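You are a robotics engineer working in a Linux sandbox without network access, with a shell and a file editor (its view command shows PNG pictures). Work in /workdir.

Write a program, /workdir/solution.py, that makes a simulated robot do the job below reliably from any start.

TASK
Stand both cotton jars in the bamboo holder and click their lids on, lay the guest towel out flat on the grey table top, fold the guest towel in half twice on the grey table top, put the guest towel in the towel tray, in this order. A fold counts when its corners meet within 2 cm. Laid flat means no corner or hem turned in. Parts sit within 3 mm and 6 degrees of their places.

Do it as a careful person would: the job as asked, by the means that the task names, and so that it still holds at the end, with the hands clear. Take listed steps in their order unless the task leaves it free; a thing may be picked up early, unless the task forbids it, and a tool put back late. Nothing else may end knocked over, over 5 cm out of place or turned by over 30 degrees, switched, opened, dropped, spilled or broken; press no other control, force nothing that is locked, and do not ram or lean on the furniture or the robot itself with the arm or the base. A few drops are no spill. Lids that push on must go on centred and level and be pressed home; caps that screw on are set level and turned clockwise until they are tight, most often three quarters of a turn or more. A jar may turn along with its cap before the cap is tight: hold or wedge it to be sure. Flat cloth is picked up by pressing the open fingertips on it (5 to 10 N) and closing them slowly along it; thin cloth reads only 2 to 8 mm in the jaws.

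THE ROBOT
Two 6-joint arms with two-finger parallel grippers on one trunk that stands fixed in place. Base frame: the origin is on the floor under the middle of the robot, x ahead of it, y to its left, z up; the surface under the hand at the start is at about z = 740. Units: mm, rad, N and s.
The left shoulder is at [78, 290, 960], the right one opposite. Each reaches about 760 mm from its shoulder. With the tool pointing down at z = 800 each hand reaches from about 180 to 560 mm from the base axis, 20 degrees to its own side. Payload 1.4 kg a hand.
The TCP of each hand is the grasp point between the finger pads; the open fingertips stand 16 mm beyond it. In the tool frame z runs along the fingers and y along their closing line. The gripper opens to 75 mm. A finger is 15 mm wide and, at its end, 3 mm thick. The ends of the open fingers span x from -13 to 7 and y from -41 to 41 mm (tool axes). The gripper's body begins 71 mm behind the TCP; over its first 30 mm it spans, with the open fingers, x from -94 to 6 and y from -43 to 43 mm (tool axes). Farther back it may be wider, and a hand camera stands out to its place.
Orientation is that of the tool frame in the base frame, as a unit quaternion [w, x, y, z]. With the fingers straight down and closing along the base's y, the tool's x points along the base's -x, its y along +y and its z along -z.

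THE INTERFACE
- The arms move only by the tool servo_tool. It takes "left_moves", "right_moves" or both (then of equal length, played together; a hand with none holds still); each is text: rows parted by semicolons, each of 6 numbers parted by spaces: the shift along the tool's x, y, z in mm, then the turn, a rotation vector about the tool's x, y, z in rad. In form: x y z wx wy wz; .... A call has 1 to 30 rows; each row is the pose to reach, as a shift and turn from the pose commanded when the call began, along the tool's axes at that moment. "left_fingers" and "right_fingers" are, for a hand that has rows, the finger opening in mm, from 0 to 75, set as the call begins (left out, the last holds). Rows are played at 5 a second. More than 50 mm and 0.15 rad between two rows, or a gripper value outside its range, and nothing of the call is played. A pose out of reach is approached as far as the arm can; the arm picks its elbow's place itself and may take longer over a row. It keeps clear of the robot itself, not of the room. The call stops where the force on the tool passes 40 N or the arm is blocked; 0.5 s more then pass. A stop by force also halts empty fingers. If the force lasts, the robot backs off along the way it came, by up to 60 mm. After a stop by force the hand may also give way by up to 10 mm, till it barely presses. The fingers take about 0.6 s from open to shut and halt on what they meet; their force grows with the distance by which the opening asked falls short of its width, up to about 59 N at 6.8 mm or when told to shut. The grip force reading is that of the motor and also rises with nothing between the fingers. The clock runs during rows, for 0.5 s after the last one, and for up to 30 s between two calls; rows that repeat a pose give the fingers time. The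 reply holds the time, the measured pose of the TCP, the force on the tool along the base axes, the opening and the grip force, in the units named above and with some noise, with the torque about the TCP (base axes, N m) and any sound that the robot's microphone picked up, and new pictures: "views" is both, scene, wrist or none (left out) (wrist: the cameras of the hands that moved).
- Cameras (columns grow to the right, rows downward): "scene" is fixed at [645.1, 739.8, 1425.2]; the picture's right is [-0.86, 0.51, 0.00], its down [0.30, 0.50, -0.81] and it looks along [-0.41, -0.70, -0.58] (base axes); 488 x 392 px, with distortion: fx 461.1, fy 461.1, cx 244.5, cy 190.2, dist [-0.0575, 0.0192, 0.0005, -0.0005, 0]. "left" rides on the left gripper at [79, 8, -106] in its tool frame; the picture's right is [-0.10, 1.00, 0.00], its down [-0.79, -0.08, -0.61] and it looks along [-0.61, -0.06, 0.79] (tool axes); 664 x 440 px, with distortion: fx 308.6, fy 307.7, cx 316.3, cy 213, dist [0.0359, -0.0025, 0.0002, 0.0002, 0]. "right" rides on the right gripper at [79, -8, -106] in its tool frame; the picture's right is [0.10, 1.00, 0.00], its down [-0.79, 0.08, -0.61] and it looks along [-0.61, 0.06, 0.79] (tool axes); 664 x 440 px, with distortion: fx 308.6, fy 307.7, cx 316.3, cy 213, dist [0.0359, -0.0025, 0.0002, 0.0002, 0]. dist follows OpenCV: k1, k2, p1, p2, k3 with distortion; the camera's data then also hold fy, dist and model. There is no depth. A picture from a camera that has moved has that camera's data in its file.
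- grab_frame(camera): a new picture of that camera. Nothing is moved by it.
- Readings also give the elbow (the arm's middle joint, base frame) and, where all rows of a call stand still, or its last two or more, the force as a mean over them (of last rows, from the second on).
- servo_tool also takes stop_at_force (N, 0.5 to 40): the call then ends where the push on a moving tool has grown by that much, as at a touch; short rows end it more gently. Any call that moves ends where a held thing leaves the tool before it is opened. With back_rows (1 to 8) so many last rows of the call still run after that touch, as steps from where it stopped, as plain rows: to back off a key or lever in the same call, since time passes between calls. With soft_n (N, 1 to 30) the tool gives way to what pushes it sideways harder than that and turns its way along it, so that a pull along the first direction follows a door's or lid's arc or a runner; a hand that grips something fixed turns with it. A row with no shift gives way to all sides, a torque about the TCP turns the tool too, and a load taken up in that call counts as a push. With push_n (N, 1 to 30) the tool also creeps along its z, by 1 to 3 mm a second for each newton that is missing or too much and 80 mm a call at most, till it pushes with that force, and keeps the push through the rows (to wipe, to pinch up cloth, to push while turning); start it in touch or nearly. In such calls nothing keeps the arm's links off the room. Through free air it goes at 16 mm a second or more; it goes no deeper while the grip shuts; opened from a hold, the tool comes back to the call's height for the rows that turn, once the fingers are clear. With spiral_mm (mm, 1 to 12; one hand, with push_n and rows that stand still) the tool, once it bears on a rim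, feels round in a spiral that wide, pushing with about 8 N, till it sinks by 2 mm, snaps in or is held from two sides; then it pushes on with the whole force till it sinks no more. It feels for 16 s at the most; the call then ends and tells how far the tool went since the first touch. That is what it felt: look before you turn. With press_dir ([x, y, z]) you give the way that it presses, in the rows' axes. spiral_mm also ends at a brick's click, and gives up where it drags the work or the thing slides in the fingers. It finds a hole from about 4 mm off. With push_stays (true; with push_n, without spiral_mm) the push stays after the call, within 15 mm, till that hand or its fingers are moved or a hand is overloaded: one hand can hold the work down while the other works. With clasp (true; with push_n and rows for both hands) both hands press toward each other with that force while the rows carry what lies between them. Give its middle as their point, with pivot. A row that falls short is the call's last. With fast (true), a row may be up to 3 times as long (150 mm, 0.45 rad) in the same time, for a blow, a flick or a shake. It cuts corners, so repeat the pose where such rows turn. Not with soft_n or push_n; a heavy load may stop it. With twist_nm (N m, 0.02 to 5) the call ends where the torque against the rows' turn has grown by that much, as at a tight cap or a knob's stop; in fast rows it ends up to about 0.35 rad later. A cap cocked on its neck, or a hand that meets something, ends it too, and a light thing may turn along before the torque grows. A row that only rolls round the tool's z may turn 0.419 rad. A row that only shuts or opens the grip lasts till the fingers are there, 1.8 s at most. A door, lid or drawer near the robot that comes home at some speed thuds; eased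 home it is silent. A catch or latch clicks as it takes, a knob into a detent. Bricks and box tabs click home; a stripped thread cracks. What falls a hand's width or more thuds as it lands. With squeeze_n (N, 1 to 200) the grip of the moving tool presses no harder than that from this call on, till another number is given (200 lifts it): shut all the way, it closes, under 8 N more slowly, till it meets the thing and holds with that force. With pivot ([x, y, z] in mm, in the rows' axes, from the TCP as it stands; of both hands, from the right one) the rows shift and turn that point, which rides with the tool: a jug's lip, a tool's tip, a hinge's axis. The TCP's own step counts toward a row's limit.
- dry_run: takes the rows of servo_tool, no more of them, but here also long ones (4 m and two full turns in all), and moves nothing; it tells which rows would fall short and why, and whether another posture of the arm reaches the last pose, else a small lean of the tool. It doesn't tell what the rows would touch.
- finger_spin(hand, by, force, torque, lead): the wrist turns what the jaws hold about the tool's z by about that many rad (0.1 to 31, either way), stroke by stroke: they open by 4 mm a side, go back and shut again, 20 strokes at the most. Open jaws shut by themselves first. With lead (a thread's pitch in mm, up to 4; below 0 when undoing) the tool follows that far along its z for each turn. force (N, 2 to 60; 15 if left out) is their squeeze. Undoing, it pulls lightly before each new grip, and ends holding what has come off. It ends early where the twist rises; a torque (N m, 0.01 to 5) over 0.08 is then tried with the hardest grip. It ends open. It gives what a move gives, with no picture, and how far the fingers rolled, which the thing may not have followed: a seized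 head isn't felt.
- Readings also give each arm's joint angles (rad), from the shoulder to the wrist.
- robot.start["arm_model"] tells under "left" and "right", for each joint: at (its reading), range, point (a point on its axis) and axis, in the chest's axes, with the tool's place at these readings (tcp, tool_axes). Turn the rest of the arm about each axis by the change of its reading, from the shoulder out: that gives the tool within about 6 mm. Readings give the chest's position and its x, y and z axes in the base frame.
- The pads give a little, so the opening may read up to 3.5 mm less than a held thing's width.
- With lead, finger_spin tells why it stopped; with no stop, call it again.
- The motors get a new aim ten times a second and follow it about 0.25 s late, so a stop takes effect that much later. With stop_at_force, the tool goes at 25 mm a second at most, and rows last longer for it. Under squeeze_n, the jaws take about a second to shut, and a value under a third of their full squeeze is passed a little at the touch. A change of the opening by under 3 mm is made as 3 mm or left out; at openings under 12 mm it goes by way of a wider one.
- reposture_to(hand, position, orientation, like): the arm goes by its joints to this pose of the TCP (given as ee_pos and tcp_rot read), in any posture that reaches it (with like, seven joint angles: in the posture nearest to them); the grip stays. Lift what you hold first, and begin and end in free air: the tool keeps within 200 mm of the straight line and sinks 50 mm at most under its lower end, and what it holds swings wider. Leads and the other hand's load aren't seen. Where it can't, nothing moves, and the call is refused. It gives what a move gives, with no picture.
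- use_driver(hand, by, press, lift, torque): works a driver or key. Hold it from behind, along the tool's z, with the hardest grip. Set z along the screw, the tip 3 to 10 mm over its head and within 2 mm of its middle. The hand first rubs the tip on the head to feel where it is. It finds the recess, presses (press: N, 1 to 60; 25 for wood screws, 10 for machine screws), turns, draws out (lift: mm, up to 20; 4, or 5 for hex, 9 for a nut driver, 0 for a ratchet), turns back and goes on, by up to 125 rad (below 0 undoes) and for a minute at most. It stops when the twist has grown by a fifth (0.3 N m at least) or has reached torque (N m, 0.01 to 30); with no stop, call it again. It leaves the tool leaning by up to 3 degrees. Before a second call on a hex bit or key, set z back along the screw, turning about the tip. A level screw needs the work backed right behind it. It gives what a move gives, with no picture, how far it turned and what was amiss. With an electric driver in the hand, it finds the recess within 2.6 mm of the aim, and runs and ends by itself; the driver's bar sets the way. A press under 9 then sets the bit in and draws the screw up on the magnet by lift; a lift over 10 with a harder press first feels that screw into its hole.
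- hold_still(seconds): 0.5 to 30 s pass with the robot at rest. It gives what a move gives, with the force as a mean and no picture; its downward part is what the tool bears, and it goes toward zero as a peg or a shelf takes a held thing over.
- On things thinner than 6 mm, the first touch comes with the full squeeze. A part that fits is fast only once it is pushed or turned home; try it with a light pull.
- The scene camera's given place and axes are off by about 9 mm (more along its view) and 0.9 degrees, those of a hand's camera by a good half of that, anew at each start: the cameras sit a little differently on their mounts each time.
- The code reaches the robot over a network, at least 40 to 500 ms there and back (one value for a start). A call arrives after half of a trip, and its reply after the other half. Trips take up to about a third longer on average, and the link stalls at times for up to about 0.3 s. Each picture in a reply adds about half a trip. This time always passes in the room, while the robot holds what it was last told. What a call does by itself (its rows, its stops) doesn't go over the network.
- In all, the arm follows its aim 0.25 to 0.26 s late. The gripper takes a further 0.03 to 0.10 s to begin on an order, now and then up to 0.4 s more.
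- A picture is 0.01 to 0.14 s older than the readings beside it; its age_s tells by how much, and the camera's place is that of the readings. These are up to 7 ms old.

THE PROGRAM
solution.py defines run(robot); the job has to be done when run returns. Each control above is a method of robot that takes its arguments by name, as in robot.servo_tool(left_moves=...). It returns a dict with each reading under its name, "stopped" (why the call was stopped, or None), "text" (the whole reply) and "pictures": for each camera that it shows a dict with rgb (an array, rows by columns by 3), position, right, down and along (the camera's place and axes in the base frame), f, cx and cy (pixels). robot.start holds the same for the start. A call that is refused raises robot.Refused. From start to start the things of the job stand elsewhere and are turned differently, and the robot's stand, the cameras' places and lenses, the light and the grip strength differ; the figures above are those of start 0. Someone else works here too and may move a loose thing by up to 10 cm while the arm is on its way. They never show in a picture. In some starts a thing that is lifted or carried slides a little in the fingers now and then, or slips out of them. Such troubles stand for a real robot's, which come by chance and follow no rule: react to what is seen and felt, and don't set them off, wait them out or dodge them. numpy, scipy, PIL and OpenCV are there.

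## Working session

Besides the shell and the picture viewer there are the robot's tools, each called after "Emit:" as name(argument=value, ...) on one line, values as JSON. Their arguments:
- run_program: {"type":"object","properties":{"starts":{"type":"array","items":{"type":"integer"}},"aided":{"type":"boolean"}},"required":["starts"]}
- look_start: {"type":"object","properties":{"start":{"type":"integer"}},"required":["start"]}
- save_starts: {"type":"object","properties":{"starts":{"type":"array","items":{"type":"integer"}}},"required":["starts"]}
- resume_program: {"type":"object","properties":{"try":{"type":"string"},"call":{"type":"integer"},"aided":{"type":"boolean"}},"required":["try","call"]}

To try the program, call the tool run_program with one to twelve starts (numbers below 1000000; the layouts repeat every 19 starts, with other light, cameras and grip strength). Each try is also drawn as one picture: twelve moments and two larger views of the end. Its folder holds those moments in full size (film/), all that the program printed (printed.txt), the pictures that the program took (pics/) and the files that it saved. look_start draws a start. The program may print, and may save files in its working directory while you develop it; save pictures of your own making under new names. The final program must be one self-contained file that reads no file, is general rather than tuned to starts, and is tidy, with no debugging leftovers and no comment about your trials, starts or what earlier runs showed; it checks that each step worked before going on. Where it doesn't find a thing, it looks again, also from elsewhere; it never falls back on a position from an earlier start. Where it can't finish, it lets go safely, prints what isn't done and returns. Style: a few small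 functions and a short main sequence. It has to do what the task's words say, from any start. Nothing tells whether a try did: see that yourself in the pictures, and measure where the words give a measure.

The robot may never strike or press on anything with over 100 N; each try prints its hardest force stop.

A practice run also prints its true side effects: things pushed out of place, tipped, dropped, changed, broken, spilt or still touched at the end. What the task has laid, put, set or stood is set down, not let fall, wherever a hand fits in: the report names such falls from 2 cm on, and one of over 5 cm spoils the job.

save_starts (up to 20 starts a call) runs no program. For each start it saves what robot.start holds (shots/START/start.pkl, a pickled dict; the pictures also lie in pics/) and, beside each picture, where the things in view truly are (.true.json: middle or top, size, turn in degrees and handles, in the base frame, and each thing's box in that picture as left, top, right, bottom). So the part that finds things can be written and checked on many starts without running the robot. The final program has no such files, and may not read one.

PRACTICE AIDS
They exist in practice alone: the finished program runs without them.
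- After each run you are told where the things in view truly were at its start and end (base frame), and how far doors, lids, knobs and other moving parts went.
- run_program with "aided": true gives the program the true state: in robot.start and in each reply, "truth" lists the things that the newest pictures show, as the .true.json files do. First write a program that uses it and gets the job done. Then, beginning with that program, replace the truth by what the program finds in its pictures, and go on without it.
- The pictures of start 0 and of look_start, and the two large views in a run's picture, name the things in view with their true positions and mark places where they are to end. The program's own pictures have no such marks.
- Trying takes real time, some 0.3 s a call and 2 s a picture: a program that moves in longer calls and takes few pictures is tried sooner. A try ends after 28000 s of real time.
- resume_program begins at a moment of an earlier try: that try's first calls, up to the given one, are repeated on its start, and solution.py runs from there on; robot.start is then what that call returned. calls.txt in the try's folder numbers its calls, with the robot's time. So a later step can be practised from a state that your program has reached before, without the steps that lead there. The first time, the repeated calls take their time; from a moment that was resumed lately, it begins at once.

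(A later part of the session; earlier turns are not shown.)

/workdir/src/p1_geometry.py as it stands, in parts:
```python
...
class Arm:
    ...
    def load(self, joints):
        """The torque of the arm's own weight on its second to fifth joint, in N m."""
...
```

```bash
cd /workdir; cat src/p3_vision.py
```

```text
# ---------------------------------------------------------------- pictures

# A finger's outline as the hand camera sees it, with the jaws wide open (tool frame).
FINGER = np.array([[6.3, 60, -48.8], [6, 45.1, -12.1], [5.8, 40.2, 16], [4.6, 37.9, 16],
                   [-5.1, 37.6, 15.2], [-17.5, 37.6, 1.4], [-45, 39.3, -30]])


class View:
    """A hand camera's picture, with the reading of its arm."""

    def __init__(self, arm, picture, beside):
        self.arm, self.picture, self.beside = arm, picture, beside
        self.joints, self.opening = arm.joints, arm.opening

    @property
    def camera(self):
        return self.arm.truly(self.joints) @ self.arm.mount

    def pixels(self, points):
        """Where points given in the camera's frame show in the picture."""
        lens = self.picture
        x, y = np.moveaxis(points[..., :2] / np.maximum(points[..., 2:], 1.0), -1, 0)
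        r2 = np.minimum(x * x + y * y, 3.0)
        gain = 1 + float(lens["dist"][0]) * r2 + float(lens["dist"][1]) * r2 * r2
        return np.stack([lens["f"] * x * gain + lens["cx"], lens["fy"] * y * gain + lens["cy"]], -1)

    @cached_property
    def layers(self):
        """Brightness and colour differences, with the table as white."""
        rgb = cv2.GaussianBlur(self.picture["rgb"].astype(np.float32), (0, 0), 0.7) / self.arm.white
        red, green, blue = cv2.split(rgb)
        light = (red + green + blue) / 3
        return {"light": light, "dark": -light, "brown": red - blue, "green": 2 * (green - red)}

    def coloured(self, name):
        light = self.layers["light"] + 0.05
        brown, green = self.layers["brown"] / light, self.layers["green"] / light
        if name == "bamboo":
            return (brown > 0.33) & (-green < 1.04 * brown) & (-green > 0.6 * brown)
        if name == "walnut":
            return (brown > 0.33) & (-green > 1.04 * brown)
        if name == "sage":
            return (green > 0.17) & (green < 0.58) & (brown > -0.36 * green) & (brown < 0)
        if name == "teal":
            return (green > 0.5) & (brown < -0.38 * green)
        return (light > 0.6) & (abs(brown) < 0.07) & (abs(green) < 0.08)

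    @cached_property
    def clear(self):
        """The pixels that neither this hand nor the other arm covers."""
        covered = np.zeros(self.picture["rgb"].shape[:2], np.uint8)
        to_camera = inverse(self.arm.mount)
        finger = np.vstack([FINGER, [[-45, 39, -70], [6, 62, -75]]]) - [0, (75 - self.opening) / 2, 0]
        for side in (1, -1):
            cv2.fillPoly(covered, [self.pixels(carry(to_camera, finger * [1, side, 1])).astype(np.int32)], 1)
        covered[int(self.pixels(carry(to_camera, [6, 0, -60]))[1]) - 15:] = 1
        for point in carry(inverse(self.camera), self.beside):
            if point[2] > 60 and length(point[:2]) < 1.7 * point[2]:
                radius = 60 * self.picture["f"] * length(point) / point[2] ** 2
                cv2.circle(covered, self.pixels(point).astype(int).tolist(), int(radius), 1, -1)
        clear = cv2.dilate(covered, np.ones((11, 11), np.uint8)) == 0
        clear[:2] = clear[:, :2] = clear[:, -2:] = False
        return clear

    def without(self, things):
        """This view with the pixels left out that some things cover."""
        covered = np.zeros(self.clear.shape, np.uint8)
        for thing in things:
            near = carry(inverse(self.camera) @ thing.pose, drum(JAR_RADIUS + 2, (0, KINDS[thing.kind].height)))
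            if near[:, 2].min() > 30:
                cv2.fillConvexPoly(covered, cv2.convexHull(self.pixels(near).astype(np.int32)), 1)
        view = copy.copy(self)
        view.layers, view.clear = self.layers, self.clear & (covered == 0)
        return view

    def from_above(self, image, grid, z):
        """An image of this view laid on a level plane, and how well each cell is seen (0: not at all)."""
        camera = self.camera.astype(np.float32)
        rays = np.dstack([grid.places, np.full(grid.places.shape[:2], z, np.float32)]) - camera[:3, 3]
        points = rays @ camera[:3, :3]
        where = self.pixels(points).astype(np.float32)
        distance = length(rays)
        seen = cv2.remap(self.clear.astype(np.uint8), where, None, cv2.INTER_NEAREST) > 0
        seen &= (points[..., 2] > 30) & (-rays[..., 2] > 0.4 * distance)
        sharpness = -rays[..., 2] * 400 / distance**2
        return cv2.remap(image.astype(np.float32), where, None, cv2.INTER_LINEAR), seen * sharpness


class Grid:
    """Square cells on the table; rows run along y and columns along x."""

    def __init__(self, centre, reach, cell):
        steps = np.arange(-int(reach / cell), int(reach / cell) + 1) * cell
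        self.cell = cell
        self.places = (np.dstack(np.meshgrid(steps, steps)) + np.asarray(centre)[:2]).astype(np.float32)

    def index(self, places):
        return (np.asarray(places)[..., :2] - self.places[0, 0]) / self.cell

    def read(self, image, places):
        return sample(image, self.index(places))


def sample(image, where):
    return map_coordinates(image, [where[..., 1], where[..., 0]], float, order=1)


def table_white(pictures):
    """The colour that the table has for one camera."""
    rgb = np.vstack([p["rgb"][:170:4, ::4].reshape(-1, 3) for p in pictures]).astype(np.float32)
    light = rgb.mean(1, keepdims=True) + 1
    bright = light[:, 0] > np.percentile(light, 85)
    tint = np.median((rgb / light)[bright], 0)
    alike = (abs(rgb / light - tint).max(1) < 0.025) & (light[:, 0] > 0.7 * light[bright].min())
    return tint * np.median(light[alike])


# ---------------------------------------------------------------- shapes, and fitting them to pictures

def ring(radius, z, x=0.0):
    angles = np.linspace(0, 2 * np.pi, 48, endpoint=False)
    return np.c_[x + radius * np.cos(angles), radius * np.sin(angles), np.full(48, z)]


def slab(long, wide, heights):
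    return np.array(list(itertools.product((-long / 2, long / 2), (-wide / 2, wide / 2), heights)))


def drum(radius, heights):
    return np.vstack([ring(radius, z) for z in heights])


JAR_RADIUS, JAR_HEIGHT = 24.5, 70.0
LID_PLUG, LID_TOP, KNOB_TOP = 6.0, 12.6, 28.0
POCKET_SPACING, POCKET_FLOOR, HOLDER_TOP = 43.0, 8.0, 20.0
JARS = ("green jar", "white jar")

# size: the footprint (one number: round). spot: a colour, its height, the cell to search with, and the
# bands, by distance from the footprint's edge, that have the colour and that lack it. outlines: convex
# bodies, each with the layer that is higher inside it and the pixels by which blur makes it look wider.
Kind = namedtuple("Kind", "size height spot outlines")
KINDS = {
    "holder": Kind((160, 72), HOLDER_TOP, ("bamboo", 10, 5, (-40, -3), (12, 20)),
                   [(slab(160.4, 72.1, (0.6, HOLDER_TOP)), "brown", -0.26)]
                   + [(ring(25.9, 19.8, x), "dark", -0.12) for x in (-POCKET_SPACING, POCKET_SPACING)]),
    "tray": Kind((230, 290), 25, ("walnut", 12, 10, (-50, -6), (14, 34)),
                 [(slab(227, 287.4, (4.8, 26.9)), "brown", -0.26)]),
    "table": Kind((1400, 700), 0, ("grey", 0, 16, (-90, -8), (8, 70)), [(slab(1400.7, 697, (-1.1,)), "light", 0.58)]),
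    "lid": Kind((49,), KNOB_TOP, ("bamboo", 10, 2.5, (-25, -3), (6, 12)),
                [(drum(24.4, (LID_PLUG, LID_TOP)), "brown", -0.26)]),
    "green jar": Kind((49,), JAR_HEIGHT, ("sage", 69, 1.5, (-3, -0.5), (-25, -15)),
                      [(drum(24.3, (1.5, 70.4)), "green", -0.14)]),
    "white jar": Kind((49,), JAR_HEIGHT, ("ridge", 69.8, 1.5, (-2.5, -0.5), (-7, -4.5)),
                      [(ring(22.4, 69.8), "dark", -0.7), (ring(23.8, 69.8), "light", 0.5)]),
}


def outside(kind, places):
    """How far places, in a thing's own frame, lie outside its footprint."""
    size = np.array(KINDS[kind].size)
    if len(size) == 1:
        return length(places[..., :2]) - size[0] / 2
    beyond = abs(places[..., :2]) - size / 2
    return length(np.maximum(beyond, 0)) + np.minimum(beyond.max(-1), 0)


def evidence(views, colour, grid, z):
    """From -1 to 1: how surely each cell has a colour, over all views that see it."""
    total, weight = 0.0, 1e-6
    for view in views:
        if colour == "ridge":
            light, seen = view.from_above(view.layers["light"], grid, z)
            vote = np.clip((light / (cv2.GaussianBlur(light, (0, 0), 2.5) + 0.05) - 0.96) / 0.04, -1, 1)
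        else:
            vote, seen = view.from_above(view.coloured(colour) * 2.0 - 1, grid, z)
        total, weight = total + vote * seen**2, weight + seen**2
    return (total / weight).astype(np.float32)


def spot(views, kind, centre, reach, foot=TABLE, count=1):
    """The likeliest rough poses of a kind of thing near a place, as (score, pose)."""
    size = KINDS[kind].size
    colour, z, cell, with_colour, without = KINDS[kind].spot
    span = length(size) / 2 + max(without[1], 2)
    grid, stencil = Grid(centre, reach + span, cell), Grid((0, 0), span, cell)
    votes = evidence(views, colour, grid, foot + z)
    yaws = np.arange(0, np.pi, 4 * cell / length(size)) if len(size) == 2 else [0.0]
    scores = []
    for yaw in yaws:
        away = outside(kind, stencil.places @ about_z(yaw)[:2, :2])
        within, around = ((away >= low) & (away <= high) for low, high in (with_colour, without))
        pattern = (within / within.sum() - around / around.sum()) / 2
        scores.append(cv2.filter2D(votes, -1, pattern.astype(np.float32), borderType=cv2.BORDER_CONSTANT))
    best = np.where(length(grid.places - np.asarray(centre)[:2]) <= reach, np.max(scores, 0), -1)
    found = []
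    for _ in range(count):
        at = np.unravel_index(best.argmax(), best.shape)
        yaw = yaws[np.argmax([score[at] for score in scores])]
        found.append((best[at], frame(at_height(grid.places[at], foot), about_z(yaw))))
        best[length(grid.places - grid.places[at]) < 0.9 * min(size)] = -1
    return found


def silhouette(seen, body):
    """Points, three pixels or so apart, on the outline of a convex body, and the outline's direction."""
    near = carry(seen, body)
    if near[:, 2].min() > 30:
        corners = body[cv2.convexHull((near[:, :2] / near[:, 2:]).astype(np.float32), returnPoints=False)[:, 0]]
    else:
        corners = body[cv2.convexHull(body[:, :2].astype(np.float32), clockwise=True, returnPoints=False)[:, 0]]
    return along(corners, np.roll(corners, -1, 0), max(length(near).min() / 100, length(np.ptp(body, axis=0)) / 150))


def along(starts, ends, spacing):
    counts = np.maximum(1, length(ends - starts) / spacing).astype(int)
    shares = np.concatenate([(np.arange(n) + 0.5) / n for n in counts])[:, None]
    starts, ends = np.repeat(starts, counts, 0), np.repeat(ends, counts, 0)
    return starts + shares * (ends - starts), unit(ends - starts)


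def edge_offsets(view, seen, points, directions, layer, blur, reach):
    """For outline points: how they move in the picture with the thing's twist, how far off their
    edges are (nan: none), and which of them are in sight."""
    near = carry(seen, points)
    where = view.pixels(near)
    outward = -left_of(unit(view.pixels(near + 0.01 * directions @ seen[:3, :3].T) - where))
    steps = np.arange(-reach - 1, reach + 1.1, 0.25)
    across = where[:, None] + steps[:, None] * outward[:, None]
    in_sight = (near[:, 2] > 30) & (sample(view.clear, across[:, ::8]).min(1) > 0.99)
    profile = sample(view.layers[layer], across)
    drop = profile[:, :-4] - profile[:, 4:]
    best = drop.argmax(1)
    sharp = (drop.max(1) > 0.025) & (best > 0) & (best < drop.shape[1] - 1)
    depth = np.maximum(near[:, 2:], 30)
    pull = np.c_[outward, -(outward * near[:, :2] / depth).sum(1)] * view.picture["f"] / depth @ seen[:3, :3]
    return np.c_[pull, np.cross(points, pull)], np.where(sharp, steps[2:-2][best] - blur, np.nan), in_sight


Fit = namedtuple("Fit", "seen gain offset shown matched")
ON_TABLE = np.array([30, 30, 1.0, 0.005, 0.005, 0.3])
ROUGHLY = np.array([30, 30, 15, 0.03, 0.03, 0.3])


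def fit_outlines(view, seen, trace, reach, spread):
    """Fit a thing's pose in the camera's frame to the edges along trace(pose).

    The fit tells what the edges say of a further twist (gain @ twist = offset, in units of their
    noise), the share of the outline that is in sight and the share of that with an edge on it.
    """
    guess = seen
    for reach in np.maximum(2, reach * np.array([1, 0.7, 0.4, 0.2, 0.1, 0])):
        parts = [edge_offsets(view, seen, *part, np.round(reach)) for part in trace(seen)]
        gain, offset, in_sight = (np.concatenate(column) for column in zip(*parts))
        used = in_sight & np.isfinite(offset)
        if used.sum() < 12:
            return None
        gain, offset, twist = gain[used], offset[used], np.zeros(6)
        for tolerance in (reach, reach / 2, reach / 4):
            weight = np.sqrt(min(1, 20 / used.sum())) / 0.25 / np.hypot(1, (offset - gain @ twist) / tolerance) ** 2
            twist = np.linalg.lstsq(np.vstack([gain * weight[:, None], np.diag(1 / spread)]),
                                    np.r_[offset * weight, twist_of(inverse(seen) @ guess) / spread])[0]
        seen, offset = seen @ nudge(twist), offset - gain @ twist
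    summary = np.linalg.qr(np.c_[gain, offset] * weight[:, None], "r")[:6]
    return Fit(seen, summary[:, :6], summary[:, 6], in_sight.mean(), (abs(offset) < 0.8).sum() / in_sight.sum())


def fit(view, kind, pose, reach, spread=ON_TABLE):
    def trace(seen):
        return [(*silhouette(seen, body), layer, blur) for body, layer, blur in KINDS[kind].outlines]

    return fit_outlines(view, inverse(view.camera) @ pose, trace, reach, spread)


def fit_mount(arm, pictures):
    """Find how the camera sits on its hand from the open fingers, which stand still in all pictures."""
    mean = dict(pictures[0], rgb=np.mean([p["rgb"] for p in pictures], 0))
    view = View(arm, mean, [])
    view.clear = np.ones(mean["rgb"].shape[:2], bool)
    built = CAMERA_MOUNT[arm.name]
    fingers = [carry(inverse(built), finger) for finger in (FINGER[::-1], FINGER * [1, -1, 1])]
    points, directions = along(np.vstack([f[:-1] for f in fingers]), np.vstack([f[1:] for f in fingers]), 1.5)
    shifts = np.array(list(itertools.product(np.arange(-16, 17.0), np.arange(-16, 17.0), np.arange(-15, 16.0, 3))))
    where = view.pixels(points[::3] + shifts[:, None])
    outward = -3 * left_of(unit(view.pixels(points + 0.01 * directions) - view.pixels(points)))[::3]
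    contrast = sample(view.layers["dark"], where - outward) - sample(view.layers["dark"], where + outward)
    first = frame(shifts[np.minimum(contrast, 0.4).mean(1).argmax()])
    found = fit_outlines(view, first, lambda _: [(points, directions, "dark", 0)], 6, np.r_[[4.0] * 3, [0.006] * 3])
    if found:
        arm.mount = built @ inverse(found.seen)
```

```bash
cd /workdir; cat src/p4_scene.py
```

```text
# ---------------------------------------------------------------- the things on the table

class Thing:
    """A thing of some kind; its pose has the origin in the middle of its foot."""

    def __init__(self, kind, pose):
        self.kind, self.pose = kind, pose

    @property
    def place(self):
        return self.pose[:3, 3]


Sighting = namedtuple("Sighting", "arm joints thing fit")
SIGHTING_NOISE = np.array([0.4, 0.4, 0.4, 0.0015, 0.0015, 0.0015])


def adjust(arms, sightings, rounds=8):
    """Fit the arms' errors and the things' places to all sightings; tell each sighting's misfit."""
    things = list(dict.fromkeys(s.thing for s in sightings))
    postures = {id(s.joints): (s.arm, s.joints, s.arm.load(s.joints)) for s in sightings}
    whiten = np.array([np.linalg.inv(np.linalg.cholesky(np.eye(6) + s.fit.gain * SIGHTING_NOISE**2 @ s.fit.gain.T))
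                       for s in sightings])
    count = len(USUAL_ERRORS)
    scale = np.r_[ERROR_SPREAD, 100, 100, 1]
    columns = np.array([np.r_[count * arms.index(s.arm) + np.arange(count),
                              2 * count + 3 * things.index(s.thing) + np.arange(3)] for s in sightings])

    def slide(step):
        return nudge([step[0], step[1], 0, 0, 0, step[2]])

    def misfits(change):
        cameras = {key: inverse(arm.truly(joints, arm.errors + change[:count], load) @ arm.mount)
                   for key, (arm, joints, load) in postures.items()}
        moved = slide(change[count:])
        twists = [twist_of(inverse(s.fit.seen) @ cameras[id(s.joints)] @ s.thing.pose @ moved) for s in sightings]
        raw = [s.fit.gain @ twist - s.fit.offset for s, twist in zip(sightings, twists)]
        return np.einsum("nij,nj->ni", whiten, raw)

    for _ in range(rounds):
        misfit = misfits(0 * scale)
        slopes = np.stack([(misfits(1e-4 * change) - misfit) / 1e-4 for change in np.diag(scale)], -1)
        weight = 1 / np.hypot(1, length(misfit) / max(4, 2 * np.median(length(misfit))))
        design = np.zeros((len(sightings), 6, 2 * count + 3 * len(things)))
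        np.put_along_axis(design, columns[:, None].repeat(6, 1), slopes * weight[:, None, None], 2)
        design = design.reshape(-1, design.shape[2])
        drift = np.r_[np.ravel([(arm.errors - USUAL_ERRORS) / ERROR_SPREAD for arm in arms]), [0] * 3 * len(things)]
        step = -np.linalg.solve(design.T @ design + np.eye(len(drift)),
                                design.T @ (misfit * weight[:, None]).ravel() + drift)
        for arm, change in zip(arms, step[:2 * count].reshape(2, -1)):
            arm.errors = arm.errors + change * ERROR_SPREAD
        for thing, change in zip(things, step[2 * count:].reshape(-1, 3)):
            thing.pose = thing.pose @ slide(change * scale[count:] * [1, 1, len(KINDS[thing.kind].size) - 1])
    return length(misfits(0 * scale))


def convincing(found, shown=0.6, matched=0.6):
    return found is not None and found.shown >= shown and found.matched >= matched


def first_sightings(views, kind):
    """Sightings of a thing that there is one of, each view on its own, before the arms are fitted."""
    finds = []
    for view in views:
        score, pose = spot([view], kind, view.arm.foot, 800)[0]
        found = fit(view, kind, pose, 10, ROUGHLY) if score > 0.45 else None
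        if convincing(found):
            finds.append((view, pose, found))
    if not finds:
        return []
    middle = min((pose for _, pose, _ in finds), key=lambda p: sum(length(p - q)[:2].sum() for _, q, _ in finds))
    thing, sightings = Thing(kind, middle), []
    for view, pose, found in finds:
        if pose[:3, 0] @ middle[:3, 0] < 0:
            found = fit(view, kind, pose @ frame(rotation=about_z(np.pi)), 10, ROUGHLY)
        if found and length(pose[:2, 3] - middle[:2, 3]) < 130 and abs(pose[:3, 0] @ middle[:3, 0]) > 0.9:
            sightings.append(Sighting(view.arm, view.joints, thing, found))
    return sightings


# Where the hands look from at first: degrees inward, distance, height, degrees of tilt and of spin.
SURVEY = [(-70, 200, 985, -5, 0), (-30, 190, 975, -10, 0), (-15, 330, 1120, 35, 100), (0, 190, 975, -10, 0),
          (10, 330, 990, 5, 0), (15, 300, 920, 10, 35), (25, 330, 1120, 35, -100), (38, 330, 1000, 5, 0),
          (48, 210, 975, -10, 0)]
NEEDED = {"table": 1, "holder": 1, "tray": 1, "lid": 2, "green jar": 1, "white jar": 1}
STAND = frame([50, 0, 0]), np.array([125.0, 425.0]), 857.0


def hand_points(opening):
    """Points on the fingers, the gripper's body and the camera, in the tool's frame."""
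    finger = np.vstack([FINGER, [[-20, 45, -12], [6, 62, -72], [-45, 55, -72]]]) - [0, (75 - opening) / 2, 0]
    finger = np.vstack([finger, (finger + np.roll(finger, 1, 0)) / 2])
    body = np.array(list(itertools.product((-94, -60, -27, 6), (-43, 0, 43), (-71, -105, -150))))
    camera = np.array(list(itertools.product((40, 65, 93), (-22, 22), (-96, -125))))
    return np.vstack([finger, finger * [1, -1, 1], body, camera])


class Scene:
    """What is known of the things on the table, and moves that keep clear of them."""

    def __init__(self, rig):
        self.rig, self.things, self.sightings = rig, [], []

    def all(self, *kinds):
        return [thing for thing in self.things if thing.kind in kinds]

    def one(self, kind):
        return self.all(kind)[0]

    def inside_table(self, places):
        return -outside("table", carry(inverse(self.one("table").pose), np.insert(places[..., :2], 2, 0, -1)))

    def gap(self, points, ignore=()):
        """The least distance of some points from the things and from the robot's stand."""
        middle, half, top = STAND
        gaps = [np.maximum((abs(points - middle[:3, 3])[:, :2] - half).max(1), points[:, 2] - top)]
        gaps += [np.maximum(length((points - arm.foot)[:, :2]) - 55, points[:, 2] - 1010) for arm in self.rig.arms]
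        for thing in self.things:
            if thing.kind != "table" and thing not in ignore:
                local = carry(inverse(thing.pose), points)
                gaps.append(np.maximum(outside(thing.kind, local), local[:, 2] - KINDS[thing.kind].height))
        return np.min(gaps)

    def room(self, arm, pose, opening=None):
        """The least distance of a hand, and of what it holds, from anything."""
        points = hand_points(arm.opening if opening is None else opening)
        if arm.held:
            points = np.vstack([points, carry(arm.held.pose, drum(JAR_RADIUS, (0, 20))[::4])])
        points = carry(pose, points)
        return min(self.gap(points), points[:, 2].min() - TABLE)

    def way(self, arm, goal, room=12):
        """The lowest way to a pose that has room: up, across and down."""
        for level in np.arange(min(arm.place[2], goal[2, 3]), 990, 12):
            across = [raised(arm.pose, level)] + arm.swing(raised(arm.pose, level), raised(goal, level))
            halves = [between(a, b, 0.5) for a, b in zip(across, across[1:])]
            if all(self.room(arm, pose) >= room for pose in across + halves):
                return across + [goal]
        return arm.swing(arm.pose, goal)

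    def go(self, goals, room=12, **options):
        return self.rig.move({arm: self.way(arm, goal, room) for arm, goal in goals.items()}, **options)

    def look(self, goals, **options):
        self.go(goals, room=40, rest=2, views="wrist", **options)
        if not self.rig.views():
            self.rig.stay(goals, 1, views="wrist")
        return self.rig.views()

    def park(self, *arms):
        goals = {arm: arm.polar(-0.3, 240, 980) for arm in arms}
        goals = {arm: goal for arm, goal in goals.items() if length(arm.place - goal[:3, 3]) > 30}
        if goals:
            self.go(goals, room=40)

    def viewpoint(self, arm, place, distance, swerve=0.0):
        """The steepest pose from which a hand's camera sees a place well clear of the fingers."""
        ahead = arm.mount[:3, 3] + distance * np.array([-0.29, 0, 0.957])
        for tilt, closer in itertools.product(np.radians(np.arange(-15, 55, 5)), (1, 0.87)):
            rotation = aimed(arm.bearing(place) + swerve, tilt)
            pose = frame(place - rotation @ (ahead * [1, 1, closer]), rotation)
            if arm.slack(pose) > 0.06 and self.room(arm, pose, 75) > 25 and pose[2, 3] > TABLE + 125:
                return pose
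        return None

    def sight(self, views, reach):
        """Fit each thing in each view, from where it is thought to be."""
        sightings = []
        for view, thing in itertools.product(views, self.things):
            bare = view.without(self.all(*JARS)) if thing.kind == "holder" else view
            found = fit(bare, thing.kind, thing.pose, reach, ROUGHLY)
            if convincing(found, 0.45 if len(KINDS[thing.kind].size) == 1 else 0.05, 0.5):
                sightings.append(Sighting(view.arm, view.joints, thing, found))
        return sightings

    def discover(self, views, kind):
        """Add the things of a kind that are still missing and that the views bear out."""
        for score, pose in spot(views, kind, (350, 0), 720, count=5):
            thing = Thing(kind, pose)
            if len(self.all(kind)) == NEEDED[kind] or score < (0.2 if kind == "table" else 0.4):
                break
            if kind == "table" or (self.inside_table(thing.place) > 0 and self.gap(thing.place[None]) > 10
                                   and any(convincing(fit(v, kind, pose, 6, ROUGHLY), 0.35) for v in views)):
                self.things.append(thing)

    def missing(self):
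        return [kind for kind, count in NEEDED.items() if len(self.all(kind)) < count]

    def learn(self, views, reach):
        """Look for what is missing, and fit arms and things to the views anew."""
        for kind in self.missing():
            self.discover(views, kind)
        self.sightings = self.sight(views, reach)
        adjust(self.rig.arms, self.sightings, 5)

    def least_seen(self, views):
        """The place on the table, within an arm's reach, of which the views show least."""
        grid = Grid((350, 0), 720, 20)
        seen = np.max([view.from_above(view.clear, grid, TABLE + 50)[1] for view in views], 0)
        near = np.min([length(grid.places - arm.foot[:2]) for arm in self.rig.arms], 0) < 700
        lack = cv2.blur(near * (self.inside_table(grid.places) > 20) * np.maximum(0, 0.6 - seen), (7, 7))
        return at_height(grid.places[np.unravel_index(lack.argmax(), lack.shape)], TABLE + 30)

    def survey(self):
        """Look round, find the things and fit the arms' errors to them, from coarse to fine."""
        arms, views = self.rig.arms, []
        for posts in zip(SURVEY[::-1], SURVEY):
            views += self.look({arm: arm.polar(np.radians(p[0]), p[1], p[2], *np.radians(p[3:]))
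                                for arm, p in zip(arms, posts)})
        self.calibrate(views)
        for _ in range(6):
            if not self.missing():
                return
            place = self.least_seen(views)
            arm = min(arms, key=lambda arm: arm.distance(place))
            pose = self.viewpoint(arm, place, 380)
            if pose is not None:
                self.park(self.rig.other(arm))
                views += self.look({arm: pose})
                self.learn(views, 5)
        if self.missing():
            raise Failed("found no " + " and no ".join(self.missing()))

    def calibrate(self, views):
        arms = self.rig.arms
        for arm in arms:
            pictures = [view.picture for view in views if view.arm is arm]
            arm.white = table_white(pictures)
            fit_mount(arm, pictures)
        first = first_sightings(views, "holder") + first_sightings(views, "tray")
        if first:
            adjust(arms, first)
        self.discover(views, "table")
        if not self.things:
            raise Failed("found no table")
        for reach in (35, 15):
            adjust(arms, first + self.sight(views, reach), 5)
        for reach in (8, 4):
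            self.learn(views, reach)

    def moved(self, thing, pose):
        """Note a thing's new pose; the sightings made so far keep its old one."""
        before = copy.copy(thing)
        self.sightings = [s._replace(thing=before) if s.thing is thing else s for s in self.sightings]
        thing.pose = pose

    def measure(self, view, thing, reach=8):
        """A thing's pose as one view shows it, if it is about where it was."""
        bare = view.without(self.all(*JARS)) if thing.kind == "holder" else view
        found = fit(bare, thing.kind, thing.pose, reach)
        if not convincing(found, 0.3, 0.55):
            return None
        pose = view.camera @ found.seen
        yaw = heading(pose[:, 0]) * (len(KINDS[thing.kind].size) - 1)
        return frame(at_height(pose[:2, 3], thing.place[2]), about_z(yaw))

    def refind(self, view, thing):
        """Measure a thing anew, also if someone has moved it; tell how far off it was (None: not found)."""
        before = thing.place
        pose = self.measure(view, thing)
        if pose is None:
            others = [other.place for other in self.all(thing.kind) if other is not thing]
            for score, guess in spot([view], thing.kind, before, 140, before[2], count=2):
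                if pose is None and score > 0.3 and all(length(guess[:2, 3] - p[:2]) > 25 for p in others):
                    pose = self.measure(view, Thing(thing.kind, guess))
        if pose is None:
            return None
        if length(twist_of(inverse(thing.pose) @ pose) * [1, 1, 1, 0, 0, 80]) > 5:
            self.moved(thing, pose)
        self.sightings += self.sight([view], 5)
        adjust(self.rig.arms, self.sightings, 2)
        pose = self.measure(view, thing)
        thing.pose = thing.pose if pose is None else pose
        return length(thing.place - before)

    def search(self, thing):
        """Look for a thing from above, from one side after the other."""
        place = thing.place + UP * KINDS[thing.kind].height / 2
        arms = sorted(self.rig.arms, key=lambda arm: arm.distance(place))
        for arm, swerve in itertools.product(arms, (0, 0.7, -0.7)):
            pose = self.viewpoint(arm, place, 360, swerve)
            if pose is not None:
                self.park(self.rig.other(arm))
                if self.refind(self.look({arm: pose})[0], thing) is not None:
                    return
        raise Failed("the %s is not to be found" % thing.kind)
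```

```bash
cd /workdir; cat src/p5_jars.py; cat dev/e2.py dev/logwrap.py dev/build.sh dev/lg.py dev/calls.py
```

```text
# ---------------------------------------------------------------- jars and lids

SQUEEZE = 40
# For picking up and for letting go: the jaws' opening; and the width that they then hold.
Jaws = namedtuple("Jaws", "taking leaving width")
JAWS = {"lid": Jaws(46, 34, 16), "green jar": Jaws(75, 66, 49), "white jar": Jaws(75, 66, 49)}
Plan = namedtuple("Plan", "cost arm tilt take_yaw put_yaw")
IN_HAND = np.array([1.5, 1.5, 3.0, 0.05, 0.05, 0.3])


class Lost(Failed):
    """A thing is not where it was thought to be."""


def hand_on(kind, place, yaw, tilt):
    """The tool's pose when it holds a jar by its wall, or a lid by its knob, that stands at a place."""
    rotation = aimed(yaw, tilt)
    if kind == "lid":
        height, pad = LID_TOP + 1.5 + 7 * np.cos(tilt) + 6 * abs(np.sin(tilt)), [0, 0, 9]
    else:
        height, pad = 48, [-3, 0, 3]
    return frame(place + UP * height - rotation @ pad, rotation)


def backed(pose, distance):
    return pose @ frame([0, 0, -distance])


def best_yaw(scene, arm, thing, place, tilt, opening):
    """The cost and heading of the best way to hold a thing at a place with some tilt."""
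    best = (np.inf, 0.0)
    for swerve in sorted(np.radians(np.arange(-90, 91, 15)), key=abs):
        yaw = arm.bearing(place) + swerve
        pose = hand_on(thing.kind, place, yaw, tilt)
        slack = min(arm.slack(p) for p in (pose, backed(pose, 85), shifted(pose, 40 * UP)))
        if slack < 0.03 or abs(swerve) > best[0]:
            continue
        hand = hand_points(opening)
        points = np.vstack([carry(backed(pose, back), hand) for back in (0, 40, 85)])
        touching = [t for t in scene.things if t is thing or length(t.place[:2] - place[:2]) < 10]
        room = min(scene.gap(points, touching), points[:, 2].min() - TABLE)
        if room > 3:
            best = min(best, (abs(swerve) + 0.15 * max(0, 14 - room) + 6 * max(0, 0.25 - slack), yaw))
    return best


def plan_carry(scene, thing, source, target):
    """The easiest way to carry a thing from one place to another in one grip, or None."""
    jaws, best = JAWS[thing.kind], Plan(np.inf, None, 0, 0, 0)
    for arm, tilt in itertools.product(scene.rig.arms, np.radians([0, 10, -10, 20, -20, 30, 38, 45, 50, 55, 60])):
        if 2 * abs(tilt) < best.cost and max(arm.distance(source), arm.distance(target)) < 740:
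            put_cost, put_yaw = best_yaw(scene, arm, thing, target, tilt, jaws.leaving)
            if put_cost < best.cost:
                take_cost, take_yaw = best_yaw(scene, arm, thing, source, tilt, jaws.taking)
                plan = Plan(2 * abs(tilt) + take_cost + put_cost, arm, tilt, take_yaw, put_yaw)
                best = min(best, plan, key=lambda p: p.cost)
    return best if best.arm else None


def take(scene, thing, plan):
    """Close in on a thing, looking at it twice on the way, and grip it."""
    rig, arm, jaws = scene.rig, plan.arm, JAWS[thing.kind]
    scene.park(rig.other(arm))

    def grip():
        return hand_on(thing.kind, thing.place, plan.take_yaw, plan.tilt)

    view = scene.look({arm: backed(grip(), 95)}, fingers=75)[0]
    for back in (50, 0):
        off = scene.refind(view, thing)
        if off is None or off > 15:
            rig.move({arm: [backed(grip(), 95)] if off is None else [shifted(arm.pose, 40 * UP)]})
            raise Lost(thing)
        if back:
            rig.move({arm: [backed(grip(), back)]}, step=20, rest=2, fingers=max(60, jaws.taking), views="wrist")
            view = rig.views()[0]
    if rig.move({arm: [backed(grip(), 25), backed(grip(), 1)]}, step=10, fingers=jaws.taking) \
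            or not rig.settle({arm: grip()}):
        rig.move({arm: [backed(grip(), 95)]})
        raise Lost(thing)
    held = inverse(arm.pose) @ thing.pose
    rig.stay([arm], 6, fingers=0, squeeze_n=SQUEEZE)
    if not -5 < arm.opening - jaws.width < 3:
        let_go(scene, arm, jaws.taking)
        raise Lost(thing)
    held[1, 3] -= (inverse(arm.pose) @ thing.pose)[1, 3] * 0 + carry(held, [0, 0, 25])[1]
    arm.held = Thing(thing.kind, held)
    scene.moved(thing, thing.pose)
    scene.things.remove(thing)


def let_go(scene, arm, opening):
    scene.rig.stay([arm], 4, fingers=opening)
    arm.held = None
    scene.rig.move({arm: [backed(arm.pose, 45), shifted(backed(arm.pose, 85), 10 * UP)]}, step=20)


def holding(arm):
    return -5 < arm.opening - JAWS[arm.held.kind].width < 3


def upright_at(arm, place, yaw):
    """The tool's pose that stands what it holds upright at a place."""
    tool = inverse(arm.held.pose)
    return frame(place, about_z(yaw - heading(tool[:, 1]) + np.pi / 2)) @ tool


def bring(scene, arm, support, target, yaw):
    """Carry the held thing to just over its place, measuring the support and the grip on the way."""
    rig = scene.rig
    for _ in range(3):
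        goal = upright_at(arm, target(), yaw)
        hovers = [shifted(backed(goal, back), up * UP) for back, up in ((85, 0), (60, 25), (35, 45), (0, 55))]
        hover = next((pose for pose in hovers if scene.room(arm, pose) > 10), hovers[-1])
        scene.go({arm: hover}, rest=2, views="wrist")
        if not holding(arm) or not rig.views():
            return False
        view = rig.views()[0]
        found = fit(view, arm.held.kind, arm.pose @ arm.held.pose, 10, IN_HAND)
        DBG("held", arm.held.kind, found and (twist_of(inverse(arm.held.pose) @ arm.mount @ found.seen) * [1, 1, 1, 57, 57, 57], round(found.shown, 2), round(found.matched, 2)))
        off = scene.refind(view.without([Thing(arm.held.kind, arm.pose @ arm.held.pose)]), support)
        DBG("support", support.kind, off, support.place)
        if off is None:
            scene.search(support)
        elif off < 10:
            over = upright_at(arm, target() + 19 * UP, yaw)
            rig.move({arm: [at_level(over, arm.place[2], 0.6), over]}, step=15)
            return rig.settle({arm: over}) and holding(arm)
    return False


def at_level(pose, z, share):
    return raised(pose, pose[2, 3] + share * (z - pose[2, 3]))


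def over_place(arm, place):
    """How far the held thing's foot is above a place."""
    return (arm.pose @ arm.held.pose)[2, 3] - place[2]


def down_in_tool(arm):
    return (-UP @ arm.pose[:3, :3]).round(4).tolist()


def pockets(scene):
    return carry(scene.one("holder").pose, [[x, 0, POCKET_FLOOR] for x in (-POCKET_SPACING, POCKET_SPACING)])


def nearest(places, place):
    return min(places, key=lambda p: length(p[:2] - place[:2]))


def set_down(scene, thing, arm, opening):
    pose = arm.pose @ arm.held.pose
    thing.pose = frame(pose[:3, 3])
    let_go(scene, arm, opening)
    scene.things.append(thing)


def stand_jar(scene, jar, pocket, plan):
    rig, arm = scene.rig, plan.arm
    take(scene, jar, plan)

    def target():
        return nearest(pockets(scene), pocket)

    if not bring(scene, arm, scene.one("holder"), target, plan.put_yaw):
        raise Failed("the jar did not get to its pocket")
    for _ in range(2):
        s = rig.move({arm: [upright_at(arm, target() - 3 * UP, plan.put_yaw)]}, step=4, stop_at_force=9)
        DBG("down", s, over_place(arm, target()), arm.force)
        if over_place(arm, target()) < 3:
            break
    set_down(scene, jar, arm, JAWS[jar.kind].leaving)
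    jar.pose = frame(target())


def click_lid(scene, lid, jar, plan):
    rig, arm = scene.rig, plan.arm
    take(scene, lid, plan)

    def target():
        return jar.place + UP * (JAR_HEIGHT - LID_PLUG)

    if not bring(scene, arm, jar, target, plan.put_yaw):
        raise Failed("the lid did not get to its jar")
    s = rig.move({arm: [upright_at(arm, target(), plan.put_yaw)]}, step=3, stop_at_force=7)
    DBG("down", s, over_place(arm, target()), arm.force, rig.reply.get("sound"))
    for push in (12, 22, 30):
        rig.stay([arm], 6, push_n=push, press_dir=down_in_tool(arm))
        DBG("push", push, over_place(arm, target()), arm.force, [l for l in rig.reply["text"].split("\n") if not l.startswith(("left_", "right_", "chest", "clock"))], set(rig.reply) - set(rig.robot.start))
    set_down(scene, lid, arm, JAWS["lid"].leaving)
    lid.pose = frame(target())


def far_first(scene, places):
    return sorted(places, key=lambda p: -min(arm.distance(p) for arm in scene.rig.arms))


def jars_and_lids(scene):
    loose = scene.all(*JARS)
    for pocket in far_first(scene, pockets(scene)):
        plan, jar = min(((plan_carry(scene, j, j.place, pocket), j) for j in loose), key=lambda x: x[0].cost if x[0] else 99)
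        DBG(jar.kind, plan.arm.name, np.degrees(plan[2:]))
        stand_jar(scene, jar, pocket, plan)
        loose.remove(jar)
    loose = scene.all("lid")
    for place in far_first(scene, pockets(scene)):
        jar = min(scene.all(*JARS), key=lambda j: length(j.place - place))
        plan, lid = min(((plan_carry(scene, l, l.place, jar.place + 64 * UP), l) for l in loose), key=lambda x: x[0].cost if x[0] else 99)
        DBG("lid", plan.arm.name, np.degrees(plan[2:]))
        click_lid(scene, lid, jar, plan)
        loose.remove(lid)

def run(robot):
    rig = Rig(robot)
    scene = Scene(rig)
    scene.survey()
    DBG([(t.kind, t.place[:2].round().tolist()) for t in scene.things])
    jars_and_lids(scene)
    scene.park(*rig.arms)


# ---------------------------------------------------------------- DEV ONLY
import pickle, time, traceback, os, glob
np.set_printoptions(precision=1, suppress=True, linewidth=200)
def _load(folder):
    L = pickle.load(open(folder + '/log.pkl', 'rb'))
    return L
def _pics(folder, r):
    r = dict(r)
    if r.get('pictures'):
        r['pictures'] = {k: dict(v, rgb=cv2.imread('%s/pics/%s' % (folder, v['file']))[..., ::-1].copy()) for k, v in r['pictures'].items()}
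    return r
class Logged:
    def __init__(s, robot, folder=None, upto=0):
        s.robot = robot; s.log = []; s.n = 0; s.folder = folder; s.old = _load(folder)[:upto + 1] if folder else []
        s.Refused = robot.Refused if robot else ValueError; s.t0 = time.time()
        s.start = _pics(folder, s.old[0][2]) if folder else robot.start
        s.keep('start', {}, s.start)
    def keep(s, name, k, r):
        r = dict(r); s.last = r
        if r.get('pictures'):
            if len(s.log) < len(s.old): r['pictures'] = s.old[len(s.log)][2]['pictures']
            else:
                r['pictures'] = {c: dict({a: b for a, b in p.items() if a != 'rgb'}, sum=int(p['rgb'][::7, ::7].sum())) for c, p in r['pictures'].items()}
        s.log.append((name, k, r))
    def __getattr__(s, name):
        def call(**k):
            if len(s.log) < len(s.old): r = _pics(s.folder, s.old[len(s.log)][2])
            elif s.robot is None: raise KeyboardInterrupt
            else: r = getattr(s.robot, name)(**k)
            s.keep(name, k, r); return r
        return call
    def save(s): pickle.dump(s.log, open('log.pkl', 'wb'))
_run = run
def run(robot):
    global LOG
    LOG = Logged(robot, *RESUME)
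    try: _run(LOG)
    except Exception: print(traceback.format_exc()[-1200:])
    finally: LOG.save(); print('calls', len(LOG.log), 'clock', LOG.last.get('clock'), 'real %.0f' % (time.time() - LOG.t0))
RESUME = ()
def DBG(*a):
    with open('dbg.txt', 'a') as f: print('[%d]' % (len(LOG.log) - 1), *['%.1f' % x if isinstance(x, float) else x for x in a], file=f)
#!/bin/bash
# usage: build.sh main.py [resume folder] [calls]
cd /workdir; cat src/p[1-6]_*.py $1 dev/logwrap.py > solution.py
if [ -n "$2" ]; then python3 -c "import sys;sys.path.insert(0,'dev');import lg;lg.link('/workdir/runs/$2')"; echo "RESUME = ('/workdir/runs/$2', $3)" >> solution.py; fi
python3 -c "import solution"
import pickle,glob,os,cv2,numpy as np,sys
sys.path.insert(0,'/workdir/dev')
from montage import montage
def link(folder):
    """names the picture files in a log"""
    f=folder+'/log.pkl';L=pickle.load(open(f,'rb'));todo=[p for _,_,r in L for p in (r.get('pictures') or {}).values() if 'file' not in p]
    if todo:
        S={int(cv2.imread(g)[::7,::7].sum()):os.path.basename(g) for g in glob.glob(folder+'/pics/*.png')}
        for p in todo: p['file']=S.get(p['sum'])
        pickle.dump(L,open(f,'wb'))
    return L
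def rgb(folder,p): return cv2.imread(folder+'/pics/'+p['file'])[...,::-1].copy()
if __name__=='__main__':
    cols=int(sys.argv[1]);sc=float(sys.argv[2]);ims=[];lab=[]
    for a in sys.argv[3:]:
        run,idx=a.split('=',1);F='/workdir/runs/'+run;L=link(F)
        P=[(i,c,p) for i,(_,_,r) in enumerate(L) for c,p in (r.get('pictures') or {}).items()]
        for i,c,p in P:
            if eval(idx or '1'): ims.append(rgb(F,p)[...,::-1]);lab.append('%s:%d%s'%(run.split('start')[-1],i,c[0]))
    cv2.imwrite('/workdir/tmp/v.png',montage(ims,cols,sc,lab))
import sys;sys.path.insert(0,'/workdir/dev')
from lg import *
L=link('/workdir/runs/'+sys.argv[1]);a,b=(int(x) for x in sys.argv[2:4])
for i,(n,k,r) in list(enumerate(L))[a:b]:
    hs=[h for h in('left','right') if h+'_moves' in k]
    print(i,r.get('clock'),*['%s%d %s op%.1f F%s'%(h[0],k[h+'_moves'].count(';')+1,r[h+'_ee_pos'],r[h+'_opening'],r[h+'_ft_force']) for h in hs],{x:v for x,v in k.items() if not x.endswith('moves') and x!='press_dir'},(r.get('stopped') or '')[:30],r.get('sound',''))
```

```bash
cd /workdir; cat tmp/t7.py; python3 - <<'E'
import json,glob,numpy as np
for s in range(19):
    T={}
    for f in glob.glob('shots/%d/pics/*.true.json'%s):
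        d=json.load(open(f))
        for t in (d if isinstance(d,list) else d.get('things',d)):
            T[t['name']]=t
    if s==16: 
        for k,v in T.items(): print(k,{a:b for a,b in v.items() if a not in('name','box')})
E
```

```text
import sys,json;sys.path.insert(0,'/workdir/dev')
from tsurvey import *
exec(open('/workdir/src/p5_jars.py').read())
def layout(s):
    T={}
    for f in glob.glob(f'/workdir/shots/{s}/pics/*.true.json')+glob.glob(f'/workdir/shots/{s+19}/pics/*.true.json'):
        for t in json.load(open(f))['things']:
            c=t.get('centre',t.get('top'))
            if t['name'] in NAME: T[NAME[t['name']],round(c[0]/30),round(c[1]/30)]=Thing(NAME[t['name']],frame([c[0],c[1],740],about_z(np.radians(t['yaw'])*(len(KINDS[NAME[t['name']]].size)-1))))
    class R: start=pickle.load(open(f'/workdir/shots/{s}/start.pkl','rb'))
    sc=Scene(Rig(R));sc.things=list(T.values())
    if not sc.all('tray'): sc.things.append(Thing('tray',sc.one('table').pose@frame([375,-150,0])))
    return sc
if __name__=='__main__':
  for s in range(19):
    sc=layout(s);out=[];t0=time.time()
    for kinds,dz in ((JARS,0),(('lid',),64)):
        loose=sc.all(*kinds)
        for p in far_first(sc,pockets(sc)):
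            plan,j=min(((plan_carry(sc,j,j.place,p+dz*UP),j) for j in loose),key=lambda x:x[0].cost if x[0] else 99)
            out.append('%s%3.0f c%.1f'%(plan.arm.name[0],np.degrees(plan.tilt),plan.cost) if plan else 'NONE     ');loose.remove(j);j.pose=frame(p+dz*UP)
    print(s,' | '.join(out),'%.1fs'%(time.time()-t0))
bamboo holder {'centre': [714.0, 41.0, 750.0], 'size': [160.0, 73.0, 20.0], 'yaw': -174.0, 'tilt': 0, 'foot_top_z': [740.0, 760.0]}
cotton bud jar {'centre': [523.0, 13.0, 775.0], 'size': [49.0, 49.0, 70.0], 'yaw': 166.0, 'tilt': 0, 'foot_top_z': [740.0, 810.0]}
cotton pad jar {'centre': [363.0, 129.0, 775.0], 'size': [49.0, 49.0, 70.0], 'yaw': -152.0, 'tilt': 0, 'foot_top_z': [740.0, 810.0]}
bamboo lid {'centre': [394.0, -55.0, 754.0], 'size': [49.0, 49.0, 28.0], 'yaw': 27.0, 'tilt': 0, 'foot_top_z': [740.0, 768.0]}
guest towel {'centre': [489.0, -247.0, 759.0], 'corners': [[569.0, -311.0, 743.0], [631.0, -153.0, 743.0], [398.0, -165.0, 754.0], [464.0, -363.0, 755.0]], 'top_z': 813.0, 'own_corners': [[423.0, -239.0, 743.0], [491.0, -357.0, 743.0], [631.0, -153.0, 743.0], [375.0, -214.0, 770.0]], 'lies_open': 0.31}
grey table top {'top': [588.0, -250.0, 740.0], 'size': [1380.0, 680.0], 'yaw': -90.0}
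tray {'top': [438.0, -625.0, 746.0], 'size': [218.0, 278.0], 'yaw': -90.0}
```

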